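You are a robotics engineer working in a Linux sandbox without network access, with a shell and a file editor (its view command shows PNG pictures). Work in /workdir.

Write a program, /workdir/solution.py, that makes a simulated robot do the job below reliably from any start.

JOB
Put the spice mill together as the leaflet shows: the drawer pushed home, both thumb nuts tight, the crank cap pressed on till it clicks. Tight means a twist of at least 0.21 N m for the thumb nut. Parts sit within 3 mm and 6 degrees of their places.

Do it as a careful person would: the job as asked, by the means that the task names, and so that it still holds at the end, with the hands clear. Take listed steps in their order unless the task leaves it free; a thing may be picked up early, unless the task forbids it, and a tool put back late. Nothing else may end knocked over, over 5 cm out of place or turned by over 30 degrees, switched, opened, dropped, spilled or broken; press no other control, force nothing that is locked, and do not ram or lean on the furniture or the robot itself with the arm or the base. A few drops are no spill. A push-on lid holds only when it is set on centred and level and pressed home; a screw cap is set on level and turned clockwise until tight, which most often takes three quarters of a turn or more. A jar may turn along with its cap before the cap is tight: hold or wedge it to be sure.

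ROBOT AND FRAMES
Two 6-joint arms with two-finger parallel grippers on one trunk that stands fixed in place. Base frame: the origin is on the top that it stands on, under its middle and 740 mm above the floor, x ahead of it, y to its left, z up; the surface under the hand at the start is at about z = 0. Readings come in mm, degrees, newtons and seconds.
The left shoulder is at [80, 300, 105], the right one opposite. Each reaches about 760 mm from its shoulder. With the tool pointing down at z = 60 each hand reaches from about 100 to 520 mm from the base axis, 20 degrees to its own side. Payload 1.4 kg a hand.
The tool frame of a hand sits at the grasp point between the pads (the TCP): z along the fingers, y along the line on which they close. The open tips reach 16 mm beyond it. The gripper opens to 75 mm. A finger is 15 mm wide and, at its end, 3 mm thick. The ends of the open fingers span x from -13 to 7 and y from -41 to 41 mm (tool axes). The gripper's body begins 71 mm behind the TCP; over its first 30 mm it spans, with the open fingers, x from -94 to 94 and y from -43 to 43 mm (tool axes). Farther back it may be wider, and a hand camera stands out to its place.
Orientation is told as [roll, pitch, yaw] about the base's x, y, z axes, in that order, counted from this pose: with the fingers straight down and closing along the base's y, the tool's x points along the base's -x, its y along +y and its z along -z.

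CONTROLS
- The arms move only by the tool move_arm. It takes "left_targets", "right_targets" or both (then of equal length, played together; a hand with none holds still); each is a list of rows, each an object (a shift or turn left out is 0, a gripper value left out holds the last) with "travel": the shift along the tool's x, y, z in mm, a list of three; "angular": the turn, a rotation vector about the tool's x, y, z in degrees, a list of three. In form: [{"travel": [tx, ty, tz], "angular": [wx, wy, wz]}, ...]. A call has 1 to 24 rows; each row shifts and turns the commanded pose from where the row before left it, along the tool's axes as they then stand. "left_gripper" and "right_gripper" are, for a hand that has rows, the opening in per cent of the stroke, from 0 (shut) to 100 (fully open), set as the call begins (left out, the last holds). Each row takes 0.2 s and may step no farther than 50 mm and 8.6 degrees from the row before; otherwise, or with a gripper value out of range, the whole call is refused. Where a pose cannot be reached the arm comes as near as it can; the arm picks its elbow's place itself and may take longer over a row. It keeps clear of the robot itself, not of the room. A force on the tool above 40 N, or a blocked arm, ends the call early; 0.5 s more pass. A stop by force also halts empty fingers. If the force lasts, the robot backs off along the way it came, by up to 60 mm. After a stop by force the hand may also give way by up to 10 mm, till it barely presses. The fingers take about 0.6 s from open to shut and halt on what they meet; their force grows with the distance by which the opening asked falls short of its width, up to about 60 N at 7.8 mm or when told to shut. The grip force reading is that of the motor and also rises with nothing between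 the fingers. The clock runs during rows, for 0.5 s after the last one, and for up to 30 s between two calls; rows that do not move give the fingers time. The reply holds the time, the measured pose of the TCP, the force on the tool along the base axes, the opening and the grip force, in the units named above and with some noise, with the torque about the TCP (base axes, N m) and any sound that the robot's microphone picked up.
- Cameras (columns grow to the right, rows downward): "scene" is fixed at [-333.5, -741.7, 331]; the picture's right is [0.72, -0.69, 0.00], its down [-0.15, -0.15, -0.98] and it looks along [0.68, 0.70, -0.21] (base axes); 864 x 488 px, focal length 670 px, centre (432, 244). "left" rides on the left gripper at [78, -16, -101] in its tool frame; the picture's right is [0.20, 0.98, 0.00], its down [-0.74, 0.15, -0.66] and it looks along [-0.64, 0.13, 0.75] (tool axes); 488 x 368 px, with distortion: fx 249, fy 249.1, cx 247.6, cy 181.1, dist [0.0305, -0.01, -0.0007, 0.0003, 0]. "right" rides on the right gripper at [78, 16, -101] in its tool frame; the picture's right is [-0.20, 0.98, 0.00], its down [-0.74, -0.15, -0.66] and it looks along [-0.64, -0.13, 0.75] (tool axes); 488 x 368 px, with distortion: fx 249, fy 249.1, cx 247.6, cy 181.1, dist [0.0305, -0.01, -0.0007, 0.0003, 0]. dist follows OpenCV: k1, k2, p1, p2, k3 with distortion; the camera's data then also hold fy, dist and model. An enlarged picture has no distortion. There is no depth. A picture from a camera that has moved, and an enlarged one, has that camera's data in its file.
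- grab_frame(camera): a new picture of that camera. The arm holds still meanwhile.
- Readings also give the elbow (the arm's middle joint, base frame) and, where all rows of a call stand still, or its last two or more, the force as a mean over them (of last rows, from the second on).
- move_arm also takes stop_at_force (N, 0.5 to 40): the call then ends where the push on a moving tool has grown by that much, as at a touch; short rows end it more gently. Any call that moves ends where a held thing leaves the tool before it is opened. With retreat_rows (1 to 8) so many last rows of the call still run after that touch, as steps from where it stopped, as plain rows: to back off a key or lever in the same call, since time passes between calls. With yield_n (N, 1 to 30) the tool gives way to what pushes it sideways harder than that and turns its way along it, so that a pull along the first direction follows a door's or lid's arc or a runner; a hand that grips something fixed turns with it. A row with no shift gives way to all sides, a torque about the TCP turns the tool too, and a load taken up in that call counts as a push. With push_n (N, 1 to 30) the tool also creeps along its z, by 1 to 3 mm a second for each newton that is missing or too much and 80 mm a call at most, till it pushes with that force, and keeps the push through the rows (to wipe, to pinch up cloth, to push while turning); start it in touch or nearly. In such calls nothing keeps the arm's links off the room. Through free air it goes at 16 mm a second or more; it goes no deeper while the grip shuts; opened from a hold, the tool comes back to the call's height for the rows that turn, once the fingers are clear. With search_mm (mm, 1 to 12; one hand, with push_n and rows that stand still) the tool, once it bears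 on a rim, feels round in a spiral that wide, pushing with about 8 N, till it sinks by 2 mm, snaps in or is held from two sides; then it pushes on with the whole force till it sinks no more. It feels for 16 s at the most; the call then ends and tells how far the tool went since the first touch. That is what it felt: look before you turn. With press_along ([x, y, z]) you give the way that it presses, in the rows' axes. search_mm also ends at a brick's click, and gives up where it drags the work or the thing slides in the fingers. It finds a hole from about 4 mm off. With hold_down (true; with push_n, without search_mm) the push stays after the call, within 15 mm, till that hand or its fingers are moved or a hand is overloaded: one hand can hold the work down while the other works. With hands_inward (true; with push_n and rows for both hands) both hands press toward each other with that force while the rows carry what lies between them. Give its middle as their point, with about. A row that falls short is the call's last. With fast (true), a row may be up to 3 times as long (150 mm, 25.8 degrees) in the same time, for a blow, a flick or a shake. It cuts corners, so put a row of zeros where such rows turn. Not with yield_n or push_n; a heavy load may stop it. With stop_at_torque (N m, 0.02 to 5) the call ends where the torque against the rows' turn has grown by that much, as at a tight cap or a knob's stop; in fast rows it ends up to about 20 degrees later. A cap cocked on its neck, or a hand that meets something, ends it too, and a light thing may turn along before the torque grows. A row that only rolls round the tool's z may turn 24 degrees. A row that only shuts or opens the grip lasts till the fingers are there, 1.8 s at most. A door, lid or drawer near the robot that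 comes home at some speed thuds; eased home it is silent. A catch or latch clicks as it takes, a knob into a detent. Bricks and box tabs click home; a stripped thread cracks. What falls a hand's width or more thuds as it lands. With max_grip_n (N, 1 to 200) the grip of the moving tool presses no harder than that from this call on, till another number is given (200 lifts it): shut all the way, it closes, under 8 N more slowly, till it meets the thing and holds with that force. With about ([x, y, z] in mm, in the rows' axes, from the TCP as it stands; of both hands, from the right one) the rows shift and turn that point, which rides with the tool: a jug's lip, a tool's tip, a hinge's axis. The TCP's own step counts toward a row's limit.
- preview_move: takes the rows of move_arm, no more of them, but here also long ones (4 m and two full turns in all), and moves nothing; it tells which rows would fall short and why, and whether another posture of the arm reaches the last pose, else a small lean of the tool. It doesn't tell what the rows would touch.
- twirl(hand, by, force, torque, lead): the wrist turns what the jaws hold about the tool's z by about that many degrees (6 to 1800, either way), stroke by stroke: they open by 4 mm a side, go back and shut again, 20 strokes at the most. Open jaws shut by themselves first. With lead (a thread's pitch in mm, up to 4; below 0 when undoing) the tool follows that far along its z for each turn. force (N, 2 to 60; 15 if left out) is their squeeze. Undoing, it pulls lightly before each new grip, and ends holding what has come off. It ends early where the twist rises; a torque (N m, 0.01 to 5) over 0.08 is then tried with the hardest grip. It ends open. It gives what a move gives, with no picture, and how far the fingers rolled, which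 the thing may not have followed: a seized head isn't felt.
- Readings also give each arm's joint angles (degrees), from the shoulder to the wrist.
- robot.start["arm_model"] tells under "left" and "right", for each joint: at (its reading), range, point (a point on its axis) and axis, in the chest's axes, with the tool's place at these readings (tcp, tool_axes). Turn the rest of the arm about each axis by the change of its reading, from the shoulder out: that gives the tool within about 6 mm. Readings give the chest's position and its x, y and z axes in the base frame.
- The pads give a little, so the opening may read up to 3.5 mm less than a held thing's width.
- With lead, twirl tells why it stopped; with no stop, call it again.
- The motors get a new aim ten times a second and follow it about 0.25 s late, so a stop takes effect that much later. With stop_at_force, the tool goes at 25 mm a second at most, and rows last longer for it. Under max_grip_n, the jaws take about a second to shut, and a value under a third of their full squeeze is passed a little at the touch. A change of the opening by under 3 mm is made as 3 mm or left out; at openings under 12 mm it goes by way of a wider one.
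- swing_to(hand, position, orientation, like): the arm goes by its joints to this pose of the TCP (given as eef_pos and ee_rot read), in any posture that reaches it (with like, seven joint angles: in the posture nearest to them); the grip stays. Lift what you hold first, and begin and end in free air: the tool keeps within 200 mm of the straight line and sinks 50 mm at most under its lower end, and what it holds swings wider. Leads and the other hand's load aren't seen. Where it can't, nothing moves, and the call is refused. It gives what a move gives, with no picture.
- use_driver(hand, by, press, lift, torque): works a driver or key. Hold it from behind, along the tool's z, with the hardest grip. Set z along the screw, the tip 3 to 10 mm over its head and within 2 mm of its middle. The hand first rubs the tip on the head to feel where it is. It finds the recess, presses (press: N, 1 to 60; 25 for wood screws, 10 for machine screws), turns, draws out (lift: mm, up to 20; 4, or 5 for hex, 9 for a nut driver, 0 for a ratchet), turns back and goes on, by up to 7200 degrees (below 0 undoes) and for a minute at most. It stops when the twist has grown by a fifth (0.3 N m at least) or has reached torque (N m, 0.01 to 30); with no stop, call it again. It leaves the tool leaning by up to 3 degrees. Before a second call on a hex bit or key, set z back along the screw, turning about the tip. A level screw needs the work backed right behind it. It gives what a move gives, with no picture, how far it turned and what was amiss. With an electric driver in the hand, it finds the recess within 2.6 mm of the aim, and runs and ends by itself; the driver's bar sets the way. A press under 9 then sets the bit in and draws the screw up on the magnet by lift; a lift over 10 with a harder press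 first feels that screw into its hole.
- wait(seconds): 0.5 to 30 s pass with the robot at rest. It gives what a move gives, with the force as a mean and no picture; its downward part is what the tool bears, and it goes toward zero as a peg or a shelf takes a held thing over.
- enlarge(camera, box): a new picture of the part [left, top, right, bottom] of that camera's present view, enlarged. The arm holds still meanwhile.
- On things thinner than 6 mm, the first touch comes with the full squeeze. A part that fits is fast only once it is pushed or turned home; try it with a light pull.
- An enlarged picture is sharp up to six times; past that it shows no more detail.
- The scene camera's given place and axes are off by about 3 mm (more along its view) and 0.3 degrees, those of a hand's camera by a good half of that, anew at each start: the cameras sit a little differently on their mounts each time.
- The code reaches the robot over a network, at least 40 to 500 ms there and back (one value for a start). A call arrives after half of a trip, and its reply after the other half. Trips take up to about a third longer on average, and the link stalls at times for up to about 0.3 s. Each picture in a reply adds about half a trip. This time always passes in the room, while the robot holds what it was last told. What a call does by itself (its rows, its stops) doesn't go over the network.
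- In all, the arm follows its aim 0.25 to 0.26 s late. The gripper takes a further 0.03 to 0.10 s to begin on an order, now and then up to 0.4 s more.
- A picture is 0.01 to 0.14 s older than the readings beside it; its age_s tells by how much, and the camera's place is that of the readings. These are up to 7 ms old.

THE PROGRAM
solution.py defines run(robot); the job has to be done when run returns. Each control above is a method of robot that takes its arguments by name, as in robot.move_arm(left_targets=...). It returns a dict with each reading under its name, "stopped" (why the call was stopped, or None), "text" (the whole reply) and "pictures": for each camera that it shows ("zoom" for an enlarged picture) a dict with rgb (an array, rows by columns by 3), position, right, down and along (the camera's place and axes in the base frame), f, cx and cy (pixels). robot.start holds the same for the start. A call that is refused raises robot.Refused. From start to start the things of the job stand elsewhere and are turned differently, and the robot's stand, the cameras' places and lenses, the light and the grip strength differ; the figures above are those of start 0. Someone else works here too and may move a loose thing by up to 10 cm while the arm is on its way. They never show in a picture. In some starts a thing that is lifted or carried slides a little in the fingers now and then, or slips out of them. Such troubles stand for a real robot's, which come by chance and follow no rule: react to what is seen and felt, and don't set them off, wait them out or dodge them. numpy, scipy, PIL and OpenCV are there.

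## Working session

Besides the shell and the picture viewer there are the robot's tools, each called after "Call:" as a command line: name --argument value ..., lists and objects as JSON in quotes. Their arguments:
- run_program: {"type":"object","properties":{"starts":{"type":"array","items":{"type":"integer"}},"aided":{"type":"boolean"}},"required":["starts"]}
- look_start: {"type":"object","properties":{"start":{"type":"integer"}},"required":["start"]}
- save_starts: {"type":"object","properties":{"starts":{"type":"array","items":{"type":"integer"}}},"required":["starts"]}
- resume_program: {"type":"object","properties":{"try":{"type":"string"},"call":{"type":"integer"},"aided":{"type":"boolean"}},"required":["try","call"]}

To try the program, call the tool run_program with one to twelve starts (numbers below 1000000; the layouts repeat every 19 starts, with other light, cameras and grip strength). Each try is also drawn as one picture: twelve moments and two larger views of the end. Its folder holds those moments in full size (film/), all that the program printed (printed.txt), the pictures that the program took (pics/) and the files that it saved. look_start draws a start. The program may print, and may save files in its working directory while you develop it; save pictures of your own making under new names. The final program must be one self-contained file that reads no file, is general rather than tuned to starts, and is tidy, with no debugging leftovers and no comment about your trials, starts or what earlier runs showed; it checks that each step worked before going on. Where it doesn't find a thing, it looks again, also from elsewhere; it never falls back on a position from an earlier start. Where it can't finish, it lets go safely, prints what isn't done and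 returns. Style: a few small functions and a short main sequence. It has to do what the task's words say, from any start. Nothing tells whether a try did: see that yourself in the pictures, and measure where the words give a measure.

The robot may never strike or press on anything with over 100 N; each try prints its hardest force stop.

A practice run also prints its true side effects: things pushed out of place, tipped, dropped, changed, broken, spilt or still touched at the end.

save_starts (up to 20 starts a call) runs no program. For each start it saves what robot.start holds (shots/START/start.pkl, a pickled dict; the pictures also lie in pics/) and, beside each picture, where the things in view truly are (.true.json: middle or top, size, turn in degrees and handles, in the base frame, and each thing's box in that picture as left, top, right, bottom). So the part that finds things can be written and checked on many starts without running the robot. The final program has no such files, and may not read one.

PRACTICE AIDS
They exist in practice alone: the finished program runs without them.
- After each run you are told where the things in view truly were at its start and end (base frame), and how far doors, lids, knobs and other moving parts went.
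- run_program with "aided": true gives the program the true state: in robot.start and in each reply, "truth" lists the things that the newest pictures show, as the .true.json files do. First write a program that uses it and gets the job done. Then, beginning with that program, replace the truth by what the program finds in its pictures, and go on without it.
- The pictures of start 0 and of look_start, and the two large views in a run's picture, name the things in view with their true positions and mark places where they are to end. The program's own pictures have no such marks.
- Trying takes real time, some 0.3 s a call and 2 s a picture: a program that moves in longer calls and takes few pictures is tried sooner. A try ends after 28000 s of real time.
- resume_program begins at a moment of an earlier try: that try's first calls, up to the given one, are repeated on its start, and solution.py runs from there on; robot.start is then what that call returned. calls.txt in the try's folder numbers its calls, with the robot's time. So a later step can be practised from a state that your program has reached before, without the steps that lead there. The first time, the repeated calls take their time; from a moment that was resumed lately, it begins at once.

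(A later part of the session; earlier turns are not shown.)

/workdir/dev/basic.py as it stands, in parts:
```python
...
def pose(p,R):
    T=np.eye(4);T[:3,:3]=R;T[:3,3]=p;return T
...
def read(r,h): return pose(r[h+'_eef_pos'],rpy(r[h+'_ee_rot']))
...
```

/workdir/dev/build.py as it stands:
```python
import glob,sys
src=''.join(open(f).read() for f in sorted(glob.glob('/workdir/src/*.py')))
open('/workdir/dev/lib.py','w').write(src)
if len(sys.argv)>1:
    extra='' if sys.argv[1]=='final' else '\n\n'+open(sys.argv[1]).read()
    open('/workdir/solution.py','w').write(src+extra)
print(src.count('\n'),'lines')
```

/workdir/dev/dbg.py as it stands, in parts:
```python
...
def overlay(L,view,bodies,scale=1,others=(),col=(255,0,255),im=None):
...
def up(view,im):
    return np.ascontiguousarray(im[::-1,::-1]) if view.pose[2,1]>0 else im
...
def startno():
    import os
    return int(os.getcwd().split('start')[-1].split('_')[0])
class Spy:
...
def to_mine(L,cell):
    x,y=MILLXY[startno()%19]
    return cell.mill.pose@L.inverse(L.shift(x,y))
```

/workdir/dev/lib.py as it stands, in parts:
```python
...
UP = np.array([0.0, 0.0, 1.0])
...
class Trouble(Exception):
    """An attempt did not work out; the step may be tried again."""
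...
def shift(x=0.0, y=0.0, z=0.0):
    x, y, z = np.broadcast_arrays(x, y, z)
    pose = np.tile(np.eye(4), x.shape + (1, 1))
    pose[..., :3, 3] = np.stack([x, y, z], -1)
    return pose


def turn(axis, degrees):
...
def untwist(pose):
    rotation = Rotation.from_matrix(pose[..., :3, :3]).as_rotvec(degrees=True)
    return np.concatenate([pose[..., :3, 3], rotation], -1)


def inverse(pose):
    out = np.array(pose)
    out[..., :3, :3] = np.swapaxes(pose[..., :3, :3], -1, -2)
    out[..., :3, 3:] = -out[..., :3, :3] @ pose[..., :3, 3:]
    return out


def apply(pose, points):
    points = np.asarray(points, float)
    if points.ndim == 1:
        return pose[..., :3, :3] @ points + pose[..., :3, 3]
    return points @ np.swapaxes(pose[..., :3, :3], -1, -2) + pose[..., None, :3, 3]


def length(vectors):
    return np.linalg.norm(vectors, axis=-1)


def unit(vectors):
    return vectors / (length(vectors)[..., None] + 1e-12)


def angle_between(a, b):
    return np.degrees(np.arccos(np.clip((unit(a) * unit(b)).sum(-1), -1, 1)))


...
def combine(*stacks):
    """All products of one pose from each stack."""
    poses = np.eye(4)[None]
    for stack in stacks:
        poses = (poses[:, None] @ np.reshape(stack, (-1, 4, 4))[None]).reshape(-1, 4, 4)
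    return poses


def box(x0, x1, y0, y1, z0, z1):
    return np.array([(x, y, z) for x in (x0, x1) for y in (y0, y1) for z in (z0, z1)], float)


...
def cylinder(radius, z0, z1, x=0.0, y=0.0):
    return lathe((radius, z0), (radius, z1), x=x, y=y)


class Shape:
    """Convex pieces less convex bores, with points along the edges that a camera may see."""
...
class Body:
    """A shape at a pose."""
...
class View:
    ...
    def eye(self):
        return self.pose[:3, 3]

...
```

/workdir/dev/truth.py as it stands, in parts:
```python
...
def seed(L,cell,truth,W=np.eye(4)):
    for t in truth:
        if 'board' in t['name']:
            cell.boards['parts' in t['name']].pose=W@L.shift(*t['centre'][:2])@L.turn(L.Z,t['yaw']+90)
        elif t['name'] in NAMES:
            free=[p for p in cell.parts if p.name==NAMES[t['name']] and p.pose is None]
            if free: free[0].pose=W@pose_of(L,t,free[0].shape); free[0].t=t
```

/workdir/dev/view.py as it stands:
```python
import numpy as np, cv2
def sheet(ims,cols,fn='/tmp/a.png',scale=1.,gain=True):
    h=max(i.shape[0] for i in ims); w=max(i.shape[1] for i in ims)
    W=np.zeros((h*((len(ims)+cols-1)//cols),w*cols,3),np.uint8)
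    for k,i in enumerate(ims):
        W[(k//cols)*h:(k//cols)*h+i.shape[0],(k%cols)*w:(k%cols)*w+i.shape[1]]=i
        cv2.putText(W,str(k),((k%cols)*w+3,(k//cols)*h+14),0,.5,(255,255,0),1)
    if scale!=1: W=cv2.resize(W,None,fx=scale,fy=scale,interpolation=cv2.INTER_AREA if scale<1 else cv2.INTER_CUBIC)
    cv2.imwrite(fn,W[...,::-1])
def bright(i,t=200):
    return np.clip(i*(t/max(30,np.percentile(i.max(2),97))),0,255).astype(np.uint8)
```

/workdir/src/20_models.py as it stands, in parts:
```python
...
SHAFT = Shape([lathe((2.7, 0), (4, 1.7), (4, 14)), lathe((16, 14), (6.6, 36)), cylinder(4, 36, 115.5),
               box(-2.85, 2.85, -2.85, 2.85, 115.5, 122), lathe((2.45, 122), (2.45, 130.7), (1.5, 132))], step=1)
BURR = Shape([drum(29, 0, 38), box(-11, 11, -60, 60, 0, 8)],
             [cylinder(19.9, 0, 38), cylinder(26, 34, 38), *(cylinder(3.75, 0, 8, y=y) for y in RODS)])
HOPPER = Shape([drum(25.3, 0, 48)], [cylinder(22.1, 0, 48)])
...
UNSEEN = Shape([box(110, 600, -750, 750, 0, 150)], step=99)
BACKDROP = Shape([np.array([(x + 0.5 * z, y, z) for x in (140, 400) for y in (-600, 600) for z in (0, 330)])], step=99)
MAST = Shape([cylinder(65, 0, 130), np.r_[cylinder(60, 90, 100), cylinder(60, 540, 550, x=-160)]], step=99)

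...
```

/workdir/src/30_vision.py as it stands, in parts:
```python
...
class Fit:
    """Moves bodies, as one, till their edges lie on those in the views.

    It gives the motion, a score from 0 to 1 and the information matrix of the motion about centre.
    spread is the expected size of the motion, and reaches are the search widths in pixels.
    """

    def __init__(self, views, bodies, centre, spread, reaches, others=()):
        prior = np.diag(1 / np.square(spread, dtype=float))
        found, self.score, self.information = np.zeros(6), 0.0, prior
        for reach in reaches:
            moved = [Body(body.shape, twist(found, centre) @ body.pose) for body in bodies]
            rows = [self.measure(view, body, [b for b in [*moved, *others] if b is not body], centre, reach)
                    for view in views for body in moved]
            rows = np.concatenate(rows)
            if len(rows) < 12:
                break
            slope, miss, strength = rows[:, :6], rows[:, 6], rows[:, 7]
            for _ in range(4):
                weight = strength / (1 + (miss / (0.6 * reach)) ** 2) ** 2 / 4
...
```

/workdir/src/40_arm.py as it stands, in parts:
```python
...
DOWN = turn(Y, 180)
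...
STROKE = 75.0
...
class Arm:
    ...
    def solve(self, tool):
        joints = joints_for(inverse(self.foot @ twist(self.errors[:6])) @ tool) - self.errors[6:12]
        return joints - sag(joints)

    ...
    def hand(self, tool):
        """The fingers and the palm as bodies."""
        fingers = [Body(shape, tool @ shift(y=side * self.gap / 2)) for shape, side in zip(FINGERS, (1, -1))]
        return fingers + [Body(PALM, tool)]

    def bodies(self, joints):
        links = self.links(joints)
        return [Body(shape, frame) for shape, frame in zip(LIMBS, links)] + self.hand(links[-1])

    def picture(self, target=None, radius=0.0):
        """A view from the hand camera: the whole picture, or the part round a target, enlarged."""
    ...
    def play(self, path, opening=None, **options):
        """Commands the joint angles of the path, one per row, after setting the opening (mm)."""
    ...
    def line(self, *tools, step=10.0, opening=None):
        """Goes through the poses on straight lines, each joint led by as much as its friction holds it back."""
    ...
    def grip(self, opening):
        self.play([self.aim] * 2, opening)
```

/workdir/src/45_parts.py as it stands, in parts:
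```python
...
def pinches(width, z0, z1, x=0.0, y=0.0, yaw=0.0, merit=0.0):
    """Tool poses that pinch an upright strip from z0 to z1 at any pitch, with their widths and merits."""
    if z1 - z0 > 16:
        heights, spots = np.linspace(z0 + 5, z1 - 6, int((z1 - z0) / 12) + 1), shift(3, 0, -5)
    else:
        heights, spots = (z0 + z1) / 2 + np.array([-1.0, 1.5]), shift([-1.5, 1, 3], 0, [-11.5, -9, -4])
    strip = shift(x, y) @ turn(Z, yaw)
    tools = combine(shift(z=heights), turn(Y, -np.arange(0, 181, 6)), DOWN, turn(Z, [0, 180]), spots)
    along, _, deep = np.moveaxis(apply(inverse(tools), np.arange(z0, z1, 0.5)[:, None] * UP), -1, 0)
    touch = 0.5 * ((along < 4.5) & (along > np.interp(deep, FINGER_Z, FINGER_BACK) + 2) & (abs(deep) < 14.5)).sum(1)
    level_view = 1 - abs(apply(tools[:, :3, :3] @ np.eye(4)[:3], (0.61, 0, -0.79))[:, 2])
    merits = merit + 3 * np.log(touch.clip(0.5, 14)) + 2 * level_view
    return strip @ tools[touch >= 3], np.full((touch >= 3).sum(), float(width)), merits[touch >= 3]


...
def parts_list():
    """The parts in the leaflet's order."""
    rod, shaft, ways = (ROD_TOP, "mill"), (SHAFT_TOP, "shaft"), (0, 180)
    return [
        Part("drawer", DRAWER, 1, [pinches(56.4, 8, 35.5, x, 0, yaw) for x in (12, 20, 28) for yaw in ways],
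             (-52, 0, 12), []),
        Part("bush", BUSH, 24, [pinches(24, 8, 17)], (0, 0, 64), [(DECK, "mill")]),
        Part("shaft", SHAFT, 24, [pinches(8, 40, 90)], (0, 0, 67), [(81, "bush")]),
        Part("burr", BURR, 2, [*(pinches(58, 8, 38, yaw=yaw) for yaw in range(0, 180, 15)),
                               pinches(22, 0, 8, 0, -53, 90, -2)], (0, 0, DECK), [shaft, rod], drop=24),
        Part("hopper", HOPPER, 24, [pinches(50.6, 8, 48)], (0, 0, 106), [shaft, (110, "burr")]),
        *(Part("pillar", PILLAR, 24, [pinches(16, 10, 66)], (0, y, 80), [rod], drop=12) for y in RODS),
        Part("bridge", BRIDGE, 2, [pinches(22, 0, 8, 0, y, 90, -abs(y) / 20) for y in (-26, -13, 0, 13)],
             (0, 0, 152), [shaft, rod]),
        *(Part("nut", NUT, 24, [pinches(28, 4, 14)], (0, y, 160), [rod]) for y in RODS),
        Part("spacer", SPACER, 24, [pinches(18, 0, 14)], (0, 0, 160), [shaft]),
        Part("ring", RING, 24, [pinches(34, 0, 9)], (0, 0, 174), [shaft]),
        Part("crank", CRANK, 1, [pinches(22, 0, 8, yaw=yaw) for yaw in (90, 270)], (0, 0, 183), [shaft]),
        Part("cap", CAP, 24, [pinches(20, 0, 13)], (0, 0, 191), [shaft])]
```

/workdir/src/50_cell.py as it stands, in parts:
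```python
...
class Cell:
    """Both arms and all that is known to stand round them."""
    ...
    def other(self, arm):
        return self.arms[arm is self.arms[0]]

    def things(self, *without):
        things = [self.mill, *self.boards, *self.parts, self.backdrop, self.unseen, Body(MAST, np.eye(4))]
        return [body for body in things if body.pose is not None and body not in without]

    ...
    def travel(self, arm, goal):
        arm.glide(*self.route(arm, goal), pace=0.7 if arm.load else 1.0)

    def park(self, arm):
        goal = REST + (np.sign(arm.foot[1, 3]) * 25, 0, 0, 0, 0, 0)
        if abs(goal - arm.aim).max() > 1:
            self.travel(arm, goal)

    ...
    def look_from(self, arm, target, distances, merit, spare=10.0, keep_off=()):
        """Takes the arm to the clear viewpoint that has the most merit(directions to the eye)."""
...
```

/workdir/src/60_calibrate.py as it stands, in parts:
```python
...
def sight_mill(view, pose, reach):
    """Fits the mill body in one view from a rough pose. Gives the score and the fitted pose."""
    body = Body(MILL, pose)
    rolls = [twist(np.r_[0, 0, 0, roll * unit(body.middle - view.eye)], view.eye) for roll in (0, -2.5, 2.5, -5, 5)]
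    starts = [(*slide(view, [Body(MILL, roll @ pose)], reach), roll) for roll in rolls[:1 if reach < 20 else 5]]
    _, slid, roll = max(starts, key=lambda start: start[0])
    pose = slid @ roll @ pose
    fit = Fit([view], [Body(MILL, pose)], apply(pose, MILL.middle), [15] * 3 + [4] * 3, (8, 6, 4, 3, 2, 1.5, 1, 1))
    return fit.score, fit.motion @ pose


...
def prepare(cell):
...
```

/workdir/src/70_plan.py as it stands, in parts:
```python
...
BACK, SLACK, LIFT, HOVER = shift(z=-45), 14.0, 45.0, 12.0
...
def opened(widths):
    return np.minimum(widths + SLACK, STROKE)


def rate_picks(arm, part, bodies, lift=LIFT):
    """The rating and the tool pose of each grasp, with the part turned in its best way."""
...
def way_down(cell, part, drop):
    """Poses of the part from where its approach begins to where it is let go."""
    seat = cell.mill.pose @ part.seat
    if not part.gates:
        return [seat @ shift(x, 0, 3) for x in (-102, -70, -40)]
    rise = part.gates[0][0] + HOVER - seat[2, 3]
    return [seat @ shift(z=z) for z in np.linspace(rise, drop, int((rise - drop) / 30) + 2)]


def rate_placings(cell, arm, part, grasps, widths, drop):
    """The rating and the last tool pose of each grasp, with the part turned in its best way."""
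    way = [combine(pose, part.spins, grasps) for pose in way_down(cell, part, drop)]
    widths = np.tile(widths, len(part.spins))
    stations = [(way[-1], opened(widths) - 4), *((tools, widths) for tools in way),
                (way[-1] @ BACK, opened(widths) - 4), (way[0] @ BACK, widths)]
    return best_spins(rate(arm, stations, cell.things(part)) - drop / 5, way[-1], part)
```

```bash
cd /workdir; python3 - <<'E'
p='/workdir/src/45_parts.py'; s=open(p).read()
a=s.index('    if z1 - z0 > 16'); b=s.index('    along, _, deep')
s=s[:a]+'''    pitches = np.arange(0, 181, 6)
    if z1 - z0 > 16:
        heights, spots = np.linspace(z0 + 5, z1 - 6, int((z1 - z0) / 12) + 1)[:, None] + 0 * pitches, shift(3, 0, -5)
    else:
        heights = (z0 + z1) / 2 + np.outer((0, 2, 3.5, 5), np.cos(np.radians(pitches)).clip(-0.5, 0.5) * 2)
        spots = shift([-1.5, 2.5], 0, [-11.5, -6])
    strip = shift(x, y) @ turn(Z, yaw)
    tools = combine(shift(z=heights) @ turn(Y, -pitches), DOWN, turn(Z, [0, 180]), spots)
'''+s[b:]
s=s.replace("abs(apply(tools[:, :3, :3] @ np.eye(4)[:3], (0.61, 0, -0.79))[:, 2])","abs(tools[:, 2, :3] @ (0.61, 0, -0.79))")
s=s.replace('''[pinches(56.4, 8, 35.5, x, 0, yaw) for x in (12, 20, 28) for yaw in ways]''','''[*(pinches(56.4, 8, 35.5, 40, 0, yaw) for yaw in ways),
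                                   *(pinches(17.4, 21, 30, -28.5, 0, yaw) for yaw in (-30, -15, 0, 15, 30))]''')
s=s.replace('(0, 0, 106), [shaft, (110','(0, 0, 104), [shaft, (110')
open(p,'w').write(s)
p='/workdir/src/20_models.py'; s=open(p).read()
s=s.replace("cylinder(26, 34, 38)","cylinder(26, 32, 38)")
s=s.replace("MAST = Shape([cylinder(65, 0, 130), np.r_[cylinder(60, 90, 100), cylinder(60, 540, 550, x=-160)]], step=99)","MAST = Shape([cylinder(55, 0, 120), np.r_[cylinder(40, 90, 100), cylinder(40, 540, 550, x=-160)]], step=99)")
open(p,'w').write(s)
p='/workdir/src/70_plan.py'; s=open(p).read()
s=s.replace("for x in (-102, -70, -40)]","for x in (-98, -50, 0)]").replace(", (way[0] @ BACK, widths)]","]")
open(p,'w').write(s)
E
python3 dev/build.py; (python3 /tmp/p.py 4 8 0 > /tmp/o1.txt &  python3 /tmp/p.py 5 13 3 > /tmp/o2.txt; wait); cat /tmp/o1.txt /tmp/o2.txt | sed 's/pick/pk/g; s/place/pl/g; s/both/b/g; s/tilt //g; s/  */ /g'
```

```text
942 lines
start 4 (387.5, 10)
drawer 2777 3.5s | l pk 357 pl 227 b 103 [6.8 9.0 6.7 18 up z35] | r pk 0 pl 242 b 0
bush 481 3.5s | l pk 83 pl 20 b 9 [7.2 6.4 5.4 42 dn z27] | r pk 30 pl 18 b 7 [7.3 6.8 6.7 48 dn z25]
shaft 310 4.8s | l pk 63 pl 105 b 55 [7.2 9.0 9.9 54 dn z85] | r pk 2 pl 102 b 2 [7.2 9.0 9.2 72 dn z73]
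burr 2699 6.5s | l pk 298 pl 178 b 6 [7.2 7.9 3.1 48 dn z18] | r pk 0 pl 150 b 0
hopper 248 3.2s | l pk 70 pl 39 b 14 [7.3 9.0 9.8 48 dn z43] | r pk 3 pl 41 b 3 [7.3 9.0 9.7 60 dn z42]
pillar 310 8.1s | l pk 0 pl 94 b 0 | r pk 90 pl 55 b 10 [7.3 7.5 9.7 60 dn z60]
pillar 310 8.9s | l pk 0 pl 59 b 0 | r pk 104 pl 87 b 41 [7.3 9.0 9.9 54 dn z61]
bridge 1868 3.7s | l pk 72 pl 78 b 22 [7.2 7.9 5.1 48 dn z18] | r pk 292 pl 67 b 6 [5.3 7.5 4.3 42 dn z19]
nut 494 3.3s | l pk -1 pl 156 b 0 | r pk -1 pl 102 b 0
nut 494 6.2s | l pk 0 pl 110 b 0 | r pk 98 pl 150 b 44 [7.3 9.0 7.7 48 dn z20]
spacer 496 8.0s | l pk 7 pl 61 b 7 [7.3 9.0 7.9 48 dn z19] | r pk 73 pl 59 b 20 [7.3 9.0 7.9 48 dn z19]
ring 481 5.8s | l pk 0 pl 148 b 0 | r pk 33 pl 144 b 11 [7.3 9.0 6.7 48 dn z17]
crank 934 0.9s | l pk 0 pl 11 b 0 | r pk 160 pl 11 b 4 [7.2 7.9 5.1 48 dn z18]
cap 496 6.8s | l pk 27 pl 56 b 19 [7.3 8.7 7.7 48 dn z19] | r pk 77 pl 54 b 20 [7.3 8.7 7.7 48 dn z19]
start 8 (387.5, -190)
drawer 2777 2.9s | l pk 352 pl 148 b 83 [6.8 9.0 8.5 54 dn z31] | r pk 288 pl 195 b 99 [7.3 8.9 8.0 36 dn z29]
bush 481 4.7s | l pk 43 pl 7 b 0 | r pk 43 pl 17 b 0
shaft 310 3.8s | l pk 37 pl 42 b 21 [7.2 9.0 9.9 54 dn z85] | r pk 46 pl 98 b 43 [7.2 9.0 9.9 54 dn z85]
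burr 2699 2.9s | l pk -1 pl 92 b 0 | r pk -1 pl 37 b 0
hopper 248 3.1s | l pk 69 pl 20 b 2 [7.3 9.0 9.7 60 dn z42] | r pk 15 pl 42 b 12 [7.3 7.6 9.9 54 dn z43]
pillar 310 6.6s | l pk 0 pl 45 b 0 | r pk 84 pl 79 b 36 [7.3 8.8 9.7 60 dn z60]
pillar 310 5.8s | l pk 0 pl 6 b 0 | r pk 73 pl 92 b 47 [7.3 9.0 9.9 54 dn z61]
bridge 1868 1.7s | l pk 0 pl 37 b 0 | r pk 350 pl 0 b 0
nut 494 6.3s | l pk 0 pl 88 b 0 | r pk 93 pl 140 b 46 [7.3 9.0 7.7 48 dn z20]
nut 494 5.5s | l pk 0 pl 40 b 0 | r pk 98 pl 124 b 50 [7.3 9.0 7.7 48 dn z20]
spacer 496 4.2s | l pk 0 pl 30 b 0 | r pk 71 pl 65 b 27 [7.3 9.0 7.9 48 dn z19]
ring 481 4.0s | l pk 0 pl 69 b 0 | r pk 33 pl 127 b 15 [7.3 9.0 6.7 48 dn z17]
crank 934 0.6s | l pk 0 pl 6 b 0 | r pk 128 pl 0 b 0
cap 496 3.3s | l pk 0 pl 32 b 0 | r pk 33 pl 66 b 24 [7.3 8.7 7.7 48 dn z19]
start 0 (337.5, 10)
drawer 2777 1.8s | l pk 192 pl 7 b 3 [3.4 4.1 5.4 30 dn z40] | r pk 0 pl 7 b 0
bush 481 5.5s | l pk 133 pl 21 b 13 [7.2 6.8 6.7 48 dn z25] | r pk 63 pl 20 b 9 [7.3 6.8 6.7 48 dn z25]
shaft 310 4.8s | l pk 71 pl 114 b 57 [7.2 9.0 9.9 54 dn z85] | r pk 11 pl 110 b 11 [7.2 9.0 9.7 60 dn z64]
burr 2699 5.6s | l pk 362 pl 140 b 8 [7.2 7.9 3.1 48 dn z18] | r pk 0 pl 115 b 0
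hopper 248 3.8s | l pk 68 pl 46 b 19 [7.3 9.0 9.8 48 dn z43] | r pk 13 pl 46 b 9 [7.3 9.0 9.8 48 dn z43]
pillar 310 7.6s | l pk 1 pl 96 b 1 [7.3 9.0 9.4 66 dn z59] | r pk 88 pl 49 b 10 [7.3 7.5 9.7 60 dn z60]
pillar 310 9.0s | l pk 0 pl 58 b 0 | r pk 105 pl 99 b 55 [7.3 9.0 9.9 54 dn z61]
bridge 1868 3.3s | l pk 91 pl 73 b 26 [7.2 7.9 5.1 48 dn z18] | r pk 268 pl 73 b 4 [5.2 5.9 4.9 36 dn z18]
nut 494 7.2s | l pk 54 pl 160 b 45 [7.3 9.0 7.7 48 dn z20] | r pk 102 pl 91 b 29 [7.3 9.0 7.7 48 dn z20]
nut 494 8.3s | l pk 0 pl 109 b 0 | r pk 109 pl 167 b 55 [7.3 9.0 7.7 48 dn z20]
spacer 496 3.9s | l pk -1 pl 61 b 0 | r pk -1 pl 58 b 0
ring 481 6.1s | l pk 0 pl 157 b 0 | r pk 30 pl 158 b 10 [6.7 9.0 5.4 30 dn z19]
crank 934 0.8s | l pk 0 pl 12 b 0 | r pk 140 pl 12 b 5 [7.2 7.9 4.9 42 dn z19]
cap 496 7.2s | l pk 11 pl 58 b 11 [7.3 8.7 7.7 48 dn z19] | r pk 67 pl 46 b 16 [7.3 8.7 7.7 48 dn z19]
start 5 (387.5, 110)
drawer 2777 3.2s | l pk 63 pl 269 b 0 | r pk 0 pl 320 b 0
bush 481 6.4s | l pk 122 pl 17 b 7 [6.4 6.8 6.7 48 dn z25] | r pk 21 pl 17 b 8 [7.3 6.9 6.7 48 dn z25]
shaft 310 5.1s | l pk 60 pl 115 b 49 [7.3 9.0 9.9 54 dn z85] | r pk 5 pl 71 b 5 [7.2 9.0 9.4 66 dn z83]
burr 2699 4.3s | l pk 87 pl 87 b 0 | r pk 0 pl 110 b 0
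hopper 248 3.7s | l pk 68 pl 42 b 17 [7.3 9.0 9.8 48 dn z43] | r pk 0 pl 28 b 0
pillar 310 7.3s | l pk 6 pl 94 b 6 [7.3 9.0 9.9 54 dn z61] | r pk 86 pl 19 b 1 [7.3 1.4 9.7 60 dn z60]
pillar 310 9.0s | l pk 1 pl 63 b 1 [7.3 8.8 9.4 66 dn z59] | r pk 109 pl 67 b 38 [7.3 9.0 9.9 54 dn z61]
bridge 1868 1.4s | l pk -1 pl 77 b 0 | r pk -1 pl 48 b 0
nut 494 5.7s | l pk 25 pl 162 b 25 [7.3 9.0 7.7 48 dn z20] | r pk 87 pl 60 b 9 [7.3 7.9 8.4 48 dn z18]
nut 494 7.2s | l pk 19 pl 137 b 19 [7.3 9.0 7.7 48 dn z20] | r pk 80 pl 133 b 20 [7.3 9.0 7.7 48 dn z20]
spacer 496 4.9s | l pk 0 pl 64 b 0 | r pk 67 pl 38 b 12 [7.3 9.0 7.9 48 dn z19]
ring 481 6.2s | l pk 31 pl 167 b 13 [7.3 9.0 6.7 48 dn z17] | r pk 33 pl 83 b 6 [7.3 9.0 6.7 48 dn z17]
crank 934 0.8s | l pk 0 pl 7 b 0 | r pk 119 pl 9 b 2 [7.2 6.4 5.1 48 dn z18]
cap 496 6.4s | l pk 44 pl 57 b 23 [7.3 8.7 7.7 48 dn z19] | r pk 74 pl 37 b 12 [7.3 8.7 7.7 48 dn z19]
start 13 (387.5, -90)
drawer 2777 3.1s | l pk 149 pl 320 b 17 [4.7 7.9 6.8 12 up z32] | r pk 37 pl 277 b 31 [7.1 9.0 8.3 48 dn z33]
bush 481 7.6s | l pk 110 pl 17 b 5 [7.3 6.9 6.7 48 dn z25] | r pk 112 pl 17 b 7 [7.3 6.8 6.7 48 dn z25]
shaft 310 5.0s | l pk 78 pl 82 b 48 [7.2 9.0 9.9 54 dn z85] | r pk 55 pl 112 b 55 [7.3 9.0 9.9 54 dn z85]
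burr 2699 5.4s | l pk 223 pl 119 b 5 [7.2 1.8 9.9 54 dn z33] | r pk 0 pl 140 b 0
hopper 248 1.5s | l pk -1 pl 34 b 0 | r pk -1 pl 40 b 0
pillar 310 7.3s | l pk 0 pl 78 b 0 | r pk 84 pl 71 b 27 [7.3 8.8 9.4 66 dn z59]
pillar 310 5.8s | l pk 0 pl 21 b 0 | r pk 92 pl 90 b 48 [7.3 9.0 9.9 54 dn z61]
bridge 1868 2.9s | l pk 0 pl 54 b 0 | r pk 322 pl 95 b 14 [6.3 7.6 4.5 48 dn z18]
nut 494 6.3s | l pk 0 pl 138 b 0 | r pk 102 pl 133 b 49 [7.3 9.0 7.7 48 dn z20]
nut 494 6.4s | l pk 0 pl 68 b 0 | r pk 98 pl 157 b 46 [7.3 9.0 7.7 48 dn z20]
spacer 496 5.9s | l pk 0 pl 38 b 0 | r pk 73 pl 62 b 24 [7.3 9.0 7.9 48 dn z19]
ring 481 4.7s | l pk 0 pl 102 b 0 | r pk 33 pl 169 b 14 [7.3 9.0 6.7 48 dn z17]
crank 934 0.9s | l pk 0 pl 9 b 0 | r pk 170 pl 10 b 0
cap 496 2.8s | l pk -1 pl 42 b 0 | r pk -1 pl 51 b 0
start 3 (387.5, -40)
drawer 2777 3.3s | l pk 412 pl 287 b 180 [6.8 9.0 8.2 42 dn z32] | r pk 7 pl 222 b 0
bush 481 6.8s | l pk 129 pl 18 b 11 [7.3 6.8 6.7 48 dn z25] | r pk 96 pl 19 b 10 [7.3 6.8 6.7 48 dn z25]
shaft 310 4.1s | l pk 63 pl 96 b 49 [7.2 9.0 9.9 54 dn z85] | r pk 8 pl 106 b 8 [7.2 9.0 9.7 60 dn z84]
burr 2699 5.5s | l pk 429 pl 82 b 15 [7.2 6.6 5.2 48 dn z15] | r pk 0 pl 175 b 0
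hopper 248 3.4s | l pk 68 pl 42 b 14 [7.3 9.0 9.8 48 dn z43] | r pk 29 pl 38 b 13 [7.3 9.0 9.8 48 dn z43]
pillar 310 7.6s | l pk 0 pl 91 b 0 | r pk 89 pl 66 b 21 [7.3 8.8 9.4 66 dn z59]
pillar 310 7.6s | l pk 0 pl 44 b 0 | r pk 102 pl 97 b 54 [7.3 9.0 9.9 54 dn z61]
bridge 1868 3.3s | l pk 28 pl 64 b 8 [7.2 9.0 3.8 48 dn z18] | r pk 276 pl 98 b 2 [5.9 4.3 4.9 36 dn z18]
nut 494 6.4s | l pk 0 pl 162 b 0 | r pk 89 pl 122 b 30 [7.3 9.0 7.7 48 dn z20]
nut 494 6.3s | l pk 0 pl 84 b 0 | r pk 102 pl 168 b 47 [7.3 9.0 7.7 48 dn z20]
spacer 496 6.7s | l pk 0 pl 52 b 0 | r pk 80 pl 67 b 35 [7.3 9.0 7.9 48 dn z19]
ring 481 4.4s | l pk -1 pl 138 b 0 | r pk -1 pl 144 b 0
crank 934 0.8s | l pk 0 pl 11 b 0 | r pk 172 pl 12 b 2 [5.5 6.3 4.9 42 dn z19]
cap 496 6.5s | l pk 0 pl 50 b 0 | r pk 81 pl 58 b 26 [7.3 8.7 7.7 48 dn z19]
```

```bash
cd /workdir; python3 - <<'E'
p='/workdir/src/30_vision.py'; s=open(p).read()
s=s.replace('''    spread is the expected size of the motion, and reaches are the search widths in pixels.
    """

    def __init__(self, views, bodies, centre, spread, reaches, others=()):
        prior = np.diag(1 / np.square(spread, dtype=float))
        found, self.score, self.information = np.zeros(6), 0.0, prior
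        for reach in reaches:
''','''    spread is the expected shift and turn, and doubt is how far from the model edges are sought, in mm.
    """

    def __init__(self, views, bodies, centre, spread, doubt, others=()):
        prior = np.diag(1 / np.repeat(spread, 6 // len(spread)) ** 2.0)
        found, self.score, self.information = np.zeros(6), 0.0, prior
        widest = doubt * max(view.focal[0] / length(view.eye - centre) for view in views)
        for reach in [*np.geomspace(max(widest, 2), 1, 7), 1]:
''')
open(p,'w').write(s)
p='/workdir/src/60_calibrate.py'; s=open(p).read()
s=s.replace("[15] * 3 + [4] * 3, (8, 6, 4, 3, 2, 1.5, 1, 1))","(15, 4), 5)")
open(p,'w').write(s)
p='/workdir/src/20_models.py'; s=open(p).read()
s=s.replace("box(-2.85, 2.85, -2.85, 2.85, 115.5, 122), lathe","cylinder(3.4, 115.5, 122), lathe")
s=s.replace("BURR = Shape","SQUARE = Shape([cylinder(4, 105, 115.5), box(-2.85, 2.85, -2.85, 2.85, 115.5, 122)], step=0.4)\nBURR = Shape")
open(p,'w').write(s)
p='/workdir/src/70_plan.py'; s=open(p).read()
s+='''

def best_placing(cell, arm, part, grasps, widths):
    """The rating of each grasp with its best drop, and the part's pose where it is then let go."""
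    ratings, tools = zip(*(rate_placings(cell, arm, part, grasps, widths, drop) for drop in range(0, part.drop + 1, 12)))
    return np.max(ratings, 0), np.array(tools)[np.argmax(ratings, 0), np.arange(len(grasps))] @ inverse(grasps)
'''
open(p,'w').write(s)
E
cat > src/80_handle.py <<'E'


# ---------------------------------------------------------------- handling

def refit(cell, views, part, spread, doubt, centre=None):
    """Fits a part in the views and gives the score."""
    others = [body for body in cell.things(part) if body.shape not in (BACKDROP, UNSEEN, MAST)]
    fit = Fit(views, [part], part.middle if centre is None else centre, spread, doubt, others)
    note("fit", part.name, fit.score, untwist(shift(*-part.middle) @ fit.motion @ shift(*part.middle)), views=views, part=part, fit=fit, others=others)
    part.pose = fit.motion @ part.pose
    return fit.score


def close_up(arm, part):
    return arm.picture(part.middle, max(0.6 * part.shape.size, 26))


def check_hold(cell, arm):
    """Measures how the part lies in the hand."""
    part = arm.load
    score = refit(cell, [close_up(arm, part)], part, (1.5, 3), 2.5)
    arm.in_hand = inverse(arm.tool) @ part.pose
    return score


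def take(cell, arm, part, tool, width):
    """Looks at the part from just behind the grasp, and pinches it."""
    grasp = inverse(part.pose) @ tool
    cell.travel(arm, arm.solve(tool @ BACK))
    arm.line(tool @ shift(z=-35), opening=opened(width))
    refit(cell, [close_up(arm, part)], part, (1.5, 1.5), 3)
    arm.reach(part.pose @ grasp)
    note("at grasp", untwist(inverse(part.pose @ grasp) @ arm.tool))
    arm.grip(width - 9)
    note("gripped", arm.gap, width, arm.reply[arm.name + "_finger_force"], untwist(inverse(part.pose @ grasp) @ arm.tool))
    if abs(arm.gap + 1.5 - width) > 4:
        raise Trouble(f"the {part.name} is not between the fingers")
    arm.load, arm.in_hand = part, inverse(arm.tool) @ part.pose
    arm.in_hand[1, 3] += inverse(grasp)[1, 3] - arm.in_hand[1, 3]


def pick(cell, part):
    options = []
    for arm in cell.arms:
        ratings, tools = rate_picks(arm, part, cell.things(part))
        good = np.isfinite(ratings)
        if good.any():
            ratings[good] += part.merits[good] + best_placing(cell, arm, part, part.grasps[good], part.widths[good])[0]
            best = ratings.argmax()
            options.append((ratings[best], arm, tools[best], part.widths[best]))
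    rating, arm, tool, width = max(options, key=lambda option: option[0])
    note("pick", part.name, arm.name, rating, tool[:3, 2], tool[2, 0])
    if not np.isfinite(rating):
        raise Trouble("no direct way")
    cell.park(cell.other(arm))
    take(cell, arm, part, tool, width)
    arm.line(shift(z=LIFT) @ arm.tool)
    check_hold(cell, arm)
    return arm


def watch(cell, arm, target, keep_off):
    """Brings the other hand's camera to where it sees the target from the side, across this hand's view."""
    own = unit((arm.tool @ arm.mount)[:3, 3] - target)
    cell.look_from(cell.other(arm), target, (150, 240), lambda way: -abs(way @ own) - abs(way[:, 2] - 0.25), keep_off=keep_off)


def survey_gate(cell, arm, target, guide):
    """Measures the held part and its guide in both hand cameras. Gives the guide's offset at the target."""
    part = arm.load
    views = [each.picture(target, 62) for each in cell.arms]
    fixed = [cell.mill, *(p for p in cell.parts if p.placed and p.name in ("burr", "bridge", "pillar", "hopper"))]
    for view in views:
        fit = Fit([view], fixed, target, (1.0, 0.2), 2.5, [p for p in cell.parts if p.pose is not None and p not in fixed])
        note("anchor", fit.score, untwist(shift(*-target) @ fit.motion @ shift(*target)))
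        view.pose = inverse(fit.motion) @ view.pose
    refit(cell, views, part, (2, 2), 2.5)
    arm.in_hand = inverse(arm.tool) @ part.pose
    if guide is None:
        return np.zeros(3)
    refit(cell, views, guide, (0.5, 1), 2, guide.pose[:3, 3])
    on_axis = apply(guide.pose, (0, 0, target[2] - guide.pose[2, 3]))
    return (on_axis - target) * (1, 1, 0)


def thread(cell, arm, seat, height, guide):
    """Lines the held part up over its guide and passes it on."""
    part = arm.load
    target = np.r_[seat[:2, 3], height]

    def tool(z, offset):
        return shift(*offset) @ shift(z=z - seat[2, 3]) @ seat @ inverse(arm.in_hand)

    offset = np.zeros(3)
    arm.reach(tool(height + 8, offset), tries=1)
    for _ in range(3):
        offset = survey_gate(cell, arm, target, guide)
        miss = part.pose[:3, 3] - target - offset
        note("miss", miss, offset, angle_between(part.pose[:3, 2], UP))
        if length(miss[:2]) < 0.6 and miss[2] < 5:
            break
        arm.reach(tool(height + 3, offset), 0.6)
    arm.line(tool(height - 7, offset), step=3)
    note("pushed", part.pose[:3, 3] - target - offset, arm.reply[arm.name + "_force"])
    if part.pose[2, 3] > height - 3:
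        down = -arm.tool[2, :3]
        arm.play([arm.aim] * 2, push_n=8, search_mm=4, press_along=down.tolist())
        note("searched", part.pose[:3, 3] - target - offset, arm.reply["text"])
        arm.aim = arm.motors
    return offset


def let_go(arm):
    arm.load = None
    arm.grip(min(arm.gap + 11, STROKE))
    arm.line(arm.tool @ BACK, step=15)


def put_on(cell, arm):
    part = arm.load
    rating, last = (column[0] for column in best_placing(cell, arm, part, inverse(arm.in_hand)[None], np.array([arm.gap + 1.5])))
    note("place", rating, last[:3, 3])
    if not np.isfinite(rating):
        raise Trouble("cannot place")
    spin = inverse(cell.mill.pose @ part.seat) @ last
    drop, spin[:3, 3] = spin[2, 3], 0
    seat = cell.mill.pose @ part.seat @ spin
    way = [pose @ spin @ inverse(arm.in_hand) for pose in way_down(cell, part, drop)]
    cell.travel(arm, arm.solve(way[0]))
    keep_off = [body for tool in (*way, way[-1] @ BACK) for body in arm.bodies(arm.solve(tool))[2:]]
    offset = np.zeros(3)
    if part.gates:
        watch(cell, arm, np.r_[seat[:2, 3], part.gates[-1][0]], keep_off)
        for height, name in part.gates:
            offset = thread(cell, arm, seat, height, next((p for p in cell.parts if p.name == name), None))
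        arm.line(shift(z=drop - 3) @ seat @ inverse(arm.in_hand), step=8)
    else:
        arm.reach(way[0])
        check_hold(cell, arm)
        way = [pose @ spin @ inverse(arm.in_hand) for pose in way_down(cell, part, drop)]
        arm.reach(way[0])
        arm.line(way[1], seat @ shift(4, 0, 0) @ inverse(arm.in_hand), step=8)
    note("seated", untwist(inverse(seat) @ part.pose), arm.reply[arm.name + "_force"])
    let_go(arm)
    part.pose, part.placed = seat, True
    views = [close_up(each, part) for each in (cell.arms if part.gates else [arm])]
    refit(cell, views, part, (1.5, 1.5), 3)
    note("result", untwist(inverse(seat) @ part.pose))
E
cat > dev/h.py <<'E'
"practice harness"
import sys,time,types,pickle,os,glob,json
import numpy as np, cv2
import dbg, truth
class H:
    def __init__(s,G,robot):
        s.G=G; s.L=types.SimpleNamespace(**G); s.robot=dbg.Spy(robot); s.n=0; s.S=dbg.startno(); s.t0=time.time(); s.log=open('notes.txt','w'); s.base=0; s.quiet=()
        G['note']=s.note
    def note(s,*a,views=None,part=None,fit=None,others=()):
        f=lambda x:(f'{x:.2f}' if isinstance(x,(float,np.floating)) else np.array2string(np.asarray(x,float),precision=1,suppress_small=True,separator=' ').replace('  ',' ') if isinstance(x,(np.ndarray,list,tuple)) else str(x))
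        t=f'{s.base+s.robot.calls} '+' '.join(map(f,a))
        if views is not None:
            L=s.L; b=L.Body(part.shape,fit.motion@part.pose)
            dbg.sheet([dbg.up(v,dbg.overlay(L,v,[b],others=others,col=(0,255,255))) for v in views],len(views),f'fit{s.base+s.robot.calls:04d}_{part.name}.jpg')
        print(t,file=s.log,flush=True)
    def save(s,cell,tag):
        st=dict(calls=s.base+s.robot.calls,mill=cell.mill.pose,boards=[b.pose for b in cell.boards],unseen=cell.unseen.pose,
          parts=[{k:v for k,v in vars(p).items() if k in('pose','placed','seat')} for p in cell.parts],
          arms=[{**{k:v for k,v in vars(a).items() if k not in('robot','load','reply')},'load':cell.parts.index(a.load) if a.load else None} for a in cell.arms])
        pickle.dump(st,open(f'state_{tag}.pkl','wb')); s.note('== saved',tag,f'cpu {time.process_time():.0f} real {time.time()-s.t0:.0f} clock',cell.arms[0].reply.get('clock'))
    def load(s,path):
        st=pickle.load(open(path,'rb')); L=s.L; s.base=st['calls']
        s.robot.start=dict(s.robot.start,pictures={n:a['lens'] for n,a in zip(('left','right'),st['arms'])})
        cell=L.Cell(s.robot); cell.mill.pose=cell.backdrop.pose=st['mill']; cell.unseen.pose=st['unseen']
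        for b,p in zip(cell.boards,st['boards']): b.pose=p
        for p,d in zip(cell.parts,st['parts']): p.pose,p.placed=d['pose'],d['placed']
        for a,d in zip(cell.arms,st['arms']):
            vars(a).update(d); a.load=None if d['load'] is None else cell.parts[d['load']]
        return cell
    def truth_survey(s,cell):
        L=s.L; W=dbg.to_mine(L,cell)
        for arm,sg in zip(cell.arms,(1,-1)):
            for x in (220,450):
                try: cell.look_from(arm,np.array([x,cell.mill.pose[1,3]+sg*300,10.]),(200,380),lambda w:w[:,2]); arm.picture()
                except L.Trouble: pass
            cell.park(arm)
        pickle.dump(s.robot.truth,open(f'/workdir/dev/truth_{s.S%19}.pkl','wb'))
        truth.seed(L,cell,s.robot.truth,W); cell.unseen.pose=None
        s.note('missing',*[p.name for p in cell.parts if p.pose is None],'tilted',*[p.name for p in cell.parts if p.pose is not None and 5<p.t['tilt']<170])
E
cat > dev/t5.py <<'E'
def run(robot):
    import sys,traceback; sys.path.insert(0,'/workdir/dev')
    import h
    H=h.H(globals(),robot)
    cell=Cell(H.robot); prepare(cell); H.truth_survey(cell); H.save(cell,'0')
    for i,part in enumerate(cell.parts[:5]):
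        try:
            put_on(cell,pick(cell,part))
        except Trouble as e:
            note('TROUBLE',e); break
        H.save(cell,str(i+1))
E
python3 dev/build.py dev/t5.py; grep -n "Fit(" src/*.py | head -20
```

```text
1098 lines
src/60_calibrate.py:28:    fit = Fit([view], [Body(MILL, pose)], apply(pose, MILL.middle), (15, 4), 5)
src/80_handle.py:8:    fit = Fit(views, [part], part.middle if centre is None else centre, spread, doubt, others)
src/80_handle.py:74:        fit = Fit([view], fixed, target, (1.0, 0.2), 2.5, [p for p in cell.parts if p.pose is not None and p not in fixed])
```

Call:
run_program --starts '[4,0]' --aided true

```text
start 4: the program ran to its end; ended at 139 s after 75 calls; force stops 0; side effects: none; picture: runs/016_start4/film.png
truly, at the start (base frame, mm): spice drawer middle [243.0, 359.0, 35.0], turned -159.0 degrees; brass bush middle [209.0, 224.0, 9.0], turned -64.0 degrees; burr shaft middle [499.0, 265.0, 78.0], turned -157.0 degrees; ring burr middle [480.0, 366.0, 31.0], turned -146.0 degrees; copper hopper middle [493.0, 197.0, 36.0], turned 156.0 degrees; black pillar middle [473.0, -310.0, 48.0], turned -90.0 degrees; black pillar middle [473.0, -370.0, 48.0], turned -90.0 degrees; bridge bar middle [273.0, -260.0, 24.0], turned -90.0 degrees; white spacer middle [326.0, -274.0, 19.0], turned 159.0 degrees; red grind ring middle [196.0, -417.0, 5.0], turned -156.0 degrees; mill crank middle [408.0, -250.0, 41.0], turned -90.0 degrees; thumb nut middle [495.0, -419.0, 13.0], turned -170.0 degrees; thumb nut middle [427.0, -325.0, 19.0], turned -168.0 degrees; red crank cap middle [341.0, -172.0, 21.0], turned -168.0 degrees; cream burr board middle [372.0, 311.0, 14.0], turned -92.0 degrees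; cream parts board middle [373.0, -290.0, 13.0], turned -90.0 degrees
truly, at the end (base frame, mm): spice drawer middle [286.0, 16.0, 33.0], turned -74.0 degrees; brass bush middle [209.0, 224.0, 9.0], turned -64.0 degrees; burr shaft middle [499.0, 265.0, 78.0], turned -157.0 degrees; ring burr middle [480.0, 366.0, 31.0], turned -146.0 degrees; copper hopper middle [493.0, 197.0, 36.0], turned 156.0 degrees; black pillar middle [473.0, -310.0, 48.0], turned -90.0 degrees; black pillar middle [473.0, -370.0, 48.0], turned -90.0 degrees; bridge bar middle [273.0, -260.0, 24.0], turned -90.0 degrees; white spacer middle [326.0, -274.0, 19.0], turned 159.0 degrees; red grind ring middle [196.0, -417.0, 5.0], turned -156.0 degrees; mill crank middle [408.0, -250.0, 41.0], turned -90.0 degrees; thumb nut middle [495.0, -419.0, 13.0], turned -170.0 degrees; thumb nut middle [427.0, -325.0, 19.0], turned -168.0 degrees; red crank cap middle [341.0, -172.0, 21.0], turned -168.0 degrees; cream burr board middle [372.0, 311.0, 14.0], turned -92.0 degrees; mill body middle [378.0, 10.0, 87.0], turned -93.0 degrees

start 0: the program ran to its end; ended at 86 s after 52 calls; force stops 0; side effects: none; picture: runs/016_start0/film.png
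truly, at the start (base frame, mm): spice drawer middle [300.0, 372.0, 35.0], turned 169.0 degrees; brass bush middle [233.0, 240.0, 22.0], turned -90.0 degrees; burr shaft middle [426.0, 266.0, 78.0], turned -151.0 degrees; ring burr middle [422.0, 388.0, 31.0], turned -109.0 degrees; copper hopper middle [312.0, 236.0, 36.0], turned -38.0 degrees; black pillar middle [402.0, -310.0, 48.0], turned -89.0 degrees; black pillar middle [402.0, -370.0, 48.0], turned -89.0 degrees; bridge bar middle [201.0, -263.0, 24.0], turned -89.0 degrees; white spacer middle [362.0, -148.0, 9.0], turned -163.0 degrees; red grind ring middle [179.0, -377.0, 17.0], turned -174.0 degrees; mill crank middle [336.0, -251.0, 41.0], turned -89.0 degrees; thumb nut middle [314.0, -173.0, 19.0], turned 163.0 degrees; thumb nut middle [305.0, -379.0, 19.0], turned -165.0 degrees; red crank cap middle [377.0, -223.0, 21.0], turned -68.0 degrees; cream burr board middle [323.0, 310.0, 14.0], turned -90.0 degrees; cream parts board middle [301.0, -291.0, 13.0], turned -89.0 degrees
truly, at the end (base frame, mm): spice drawer middle [300.0, 372.0, 35.0], turned 169.0 degrees; brass bush middle [233.0, 240.0, 22.0], turned -90.0 degrees; burr shaft middle [426.0, 266.0, 78.0], turned -151.0 degrees; ring burr middle [422.0, 388.0, 31.0], turned -109.0 degrees; copper hopper middle [312.0, 236.0, 36.0], turned -38.0 degrees; black pillar middle [402.0, -310.0, 48.0], turned -89.0 degrees; black pillar middle [402.0, -370.0, 48.0], turned -89.0 degrees; bridge bar middle [201.0, -263.0, 24.0], turned -89.0 degrees; white spacer middle [362.0, -148.0, 9.0], turned -163.0 degrees; red grind ring middle [179.0, -377.0, 17.0], turned -174.0 degrees; mill crank middle [336.0, -251.0, 41.0], turned -89.0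 degrees; thumb nut middle [314.0, -173.0, 19.0], turned 163.0 degrees; thumb nut middle [305.0, -379.0, 19.0], turned -165.0 degrees; red crank cap middle [377.0, -223.0, 21.0], turned -68.0 degrees; cream burr board middle [323.0, 310.0, 14.0], turned -90.0 degrees; cream parts board middle [301.0, -291.0, 13.0], turned -89.0 degrees
```

```bash
cd /workdir; cat runs/016_start4/notes.txt runs/016_start0/notes.txt; ls runs/016_start4 runs/016_start4/pics | tr '\n' ' '; tail -22 runs/016_start4/calls.txt | cut -c1-150
```

```text
50 missing tilted nut
50 == saved 0 cpu 11 real 89 clock 73.50
50 pick drawer left 22.48 [ 0.2 -0.3 -0.9] 0.41
53 fit drawer 0.24 [ 0.7 0. -0.2 0.4 -1.  0.5]
56 at grasp [ 0.6 0.5 0.7 -0.2 0. -0. ]
57 gripped 16.50 17.40 46.70 [ 1.2 0.6 0.6 -0.3 0.2 0. ]
59 fit drawer 0.15 [ 0.5 -0. -0.2 -0.2 -0.1 0.5]
59 place 8.93 [328.6  7.8 15. ]
66 fit drawer 0.19 [ 0.8 0.6 -0.2 -0.2 -1.9 1.2]
68 seated [-77.8 -12.4 -16.3 -3.  15.3 -1.2] [-22.8 -0.5 11.8]
71 fit drawer 0.15 [ 0.7 0.4 -0.  0. -0. -0.1]
71 result [ 0.7 0.4 -0.  0. -0. -0.1]
71 == saved 1 cpu 15 real 135 clock 125.10
71 pick bush right 20.79 [ 0.7 0.1 -0.7] -0.74
75 TROUBLE the right arm stopped: out of reach
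52 missing tilted spacer
52 == saved 0 cpu 10 real 90 clock 78.90
52 pick drawer left -inf [-0. -0. -1.] -0.00
52 TROUBLE no direct way
runs/016_start4: calls.txt film film.png fit0053_drawer.jpg fit0059_drawer.jpg fit0066_drawer.jpg fit0071_drawer.jpg notes.txt pics printed.txt solution.py state_0.pkl state_1.pkl  runs/016_start4/pics: 000_left.json 000_left.png 000_right.json 000_right.png 000_scene.json 000_scene.png 009_left.json 009_left.png 012_zoom.json 012_zoom.png 014_zoom.json 014_zoom.png 017_zoom.json 017_zoom.png 019_zoom.json 019_zoom.png 022_zoom.json 022_zoom.png 024_zoom.json 024_zoom.png 026_zoom.json 026_zoom.png 029_zoom.json 029_zoom.png 033_zoom.json 033_zoom.png 035_zoom.json 035_zoom.png 038_zoom.json 038_zoom.png 040_zoom.json 040_zoom.png 043_zoom.json 043_zoom.png 045_zoom.json 045_zoom.png 047_zoom.json 047_zoom.png 050_zoom.json 050_zoom.png 054_left.json 054_left.png 058_right.json 058_right.png 060_right.json 060_right.png 066_zoom.json 066_zoom.png 073_zoom.json 073_zoom.png 082_zoom.json 082_zoom.png 088_zoom.json 088_zoom.png 54 92.2 s move_arm
55 93.2 s move_arm
56 94.1 s move_arm
57 95.7 s move_arm
58 97.5 s move_arm
59 97.6 s enlarge
60 106.2 s move_arm
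61 111.6 s move_arm
62 115.0 s move_arm
63 116.0 s move_arm
64 116.9 s move_arm
65 117.9 s move_arm
66 118.0 s enlarge
67 119.1 s move_arm
68 122.7 s move_arm
69 123.7 s move_arm
70 125.1 s move_arm
71 125.1 s enlarge
72 131.9 s move_arm
73 132.9 s move_arm
74 138.3 s move_arm
75 139.2 s move_arm
```

View /workdir/runs/016_start4/film.png

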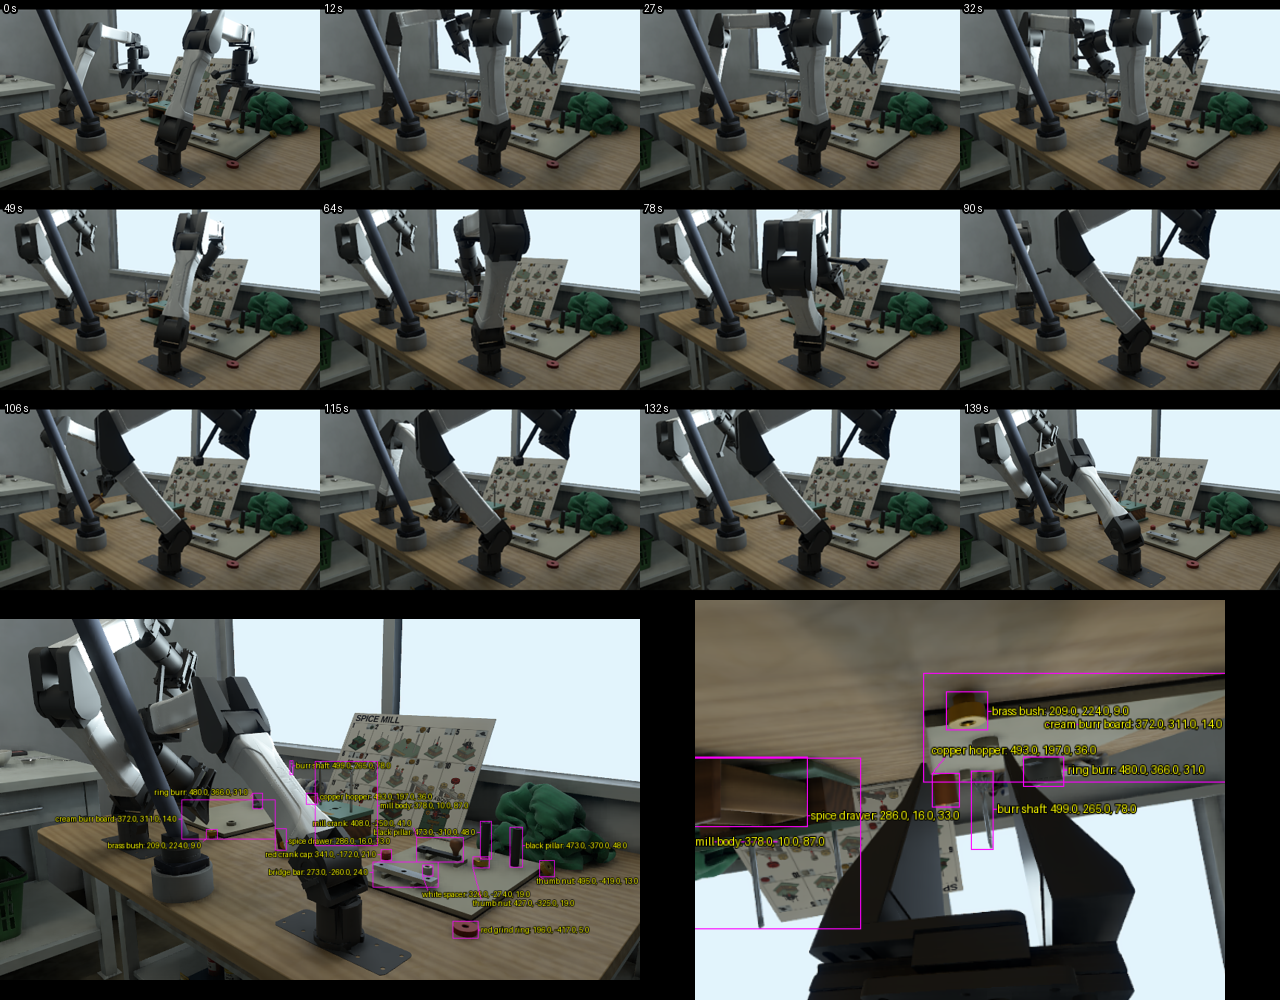

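```bash
cd /workdir/runs/016_start4; cat > /workdir/dev/cat.py <<'E'
import sys,glob,cv2; sys.path.insert(0,'/workdir/dev')
from view import sheet
fs=[f for a in sys.argv[2:] for f in sorted(glob.glob(a))]; ims=[]
for f in fs:
    i=cv2.imread(f)[...,::-1].copy(); cv2.putText(i,f.split('/')[-1],(20,14),0,.5,(255,255,0),1); ims.append(i)
sheet(ims,int(sys.argv[1]))
E
python3 /workdir/dev/cat.py 2 'fit*.jpg'
```

```text
(no output)
```

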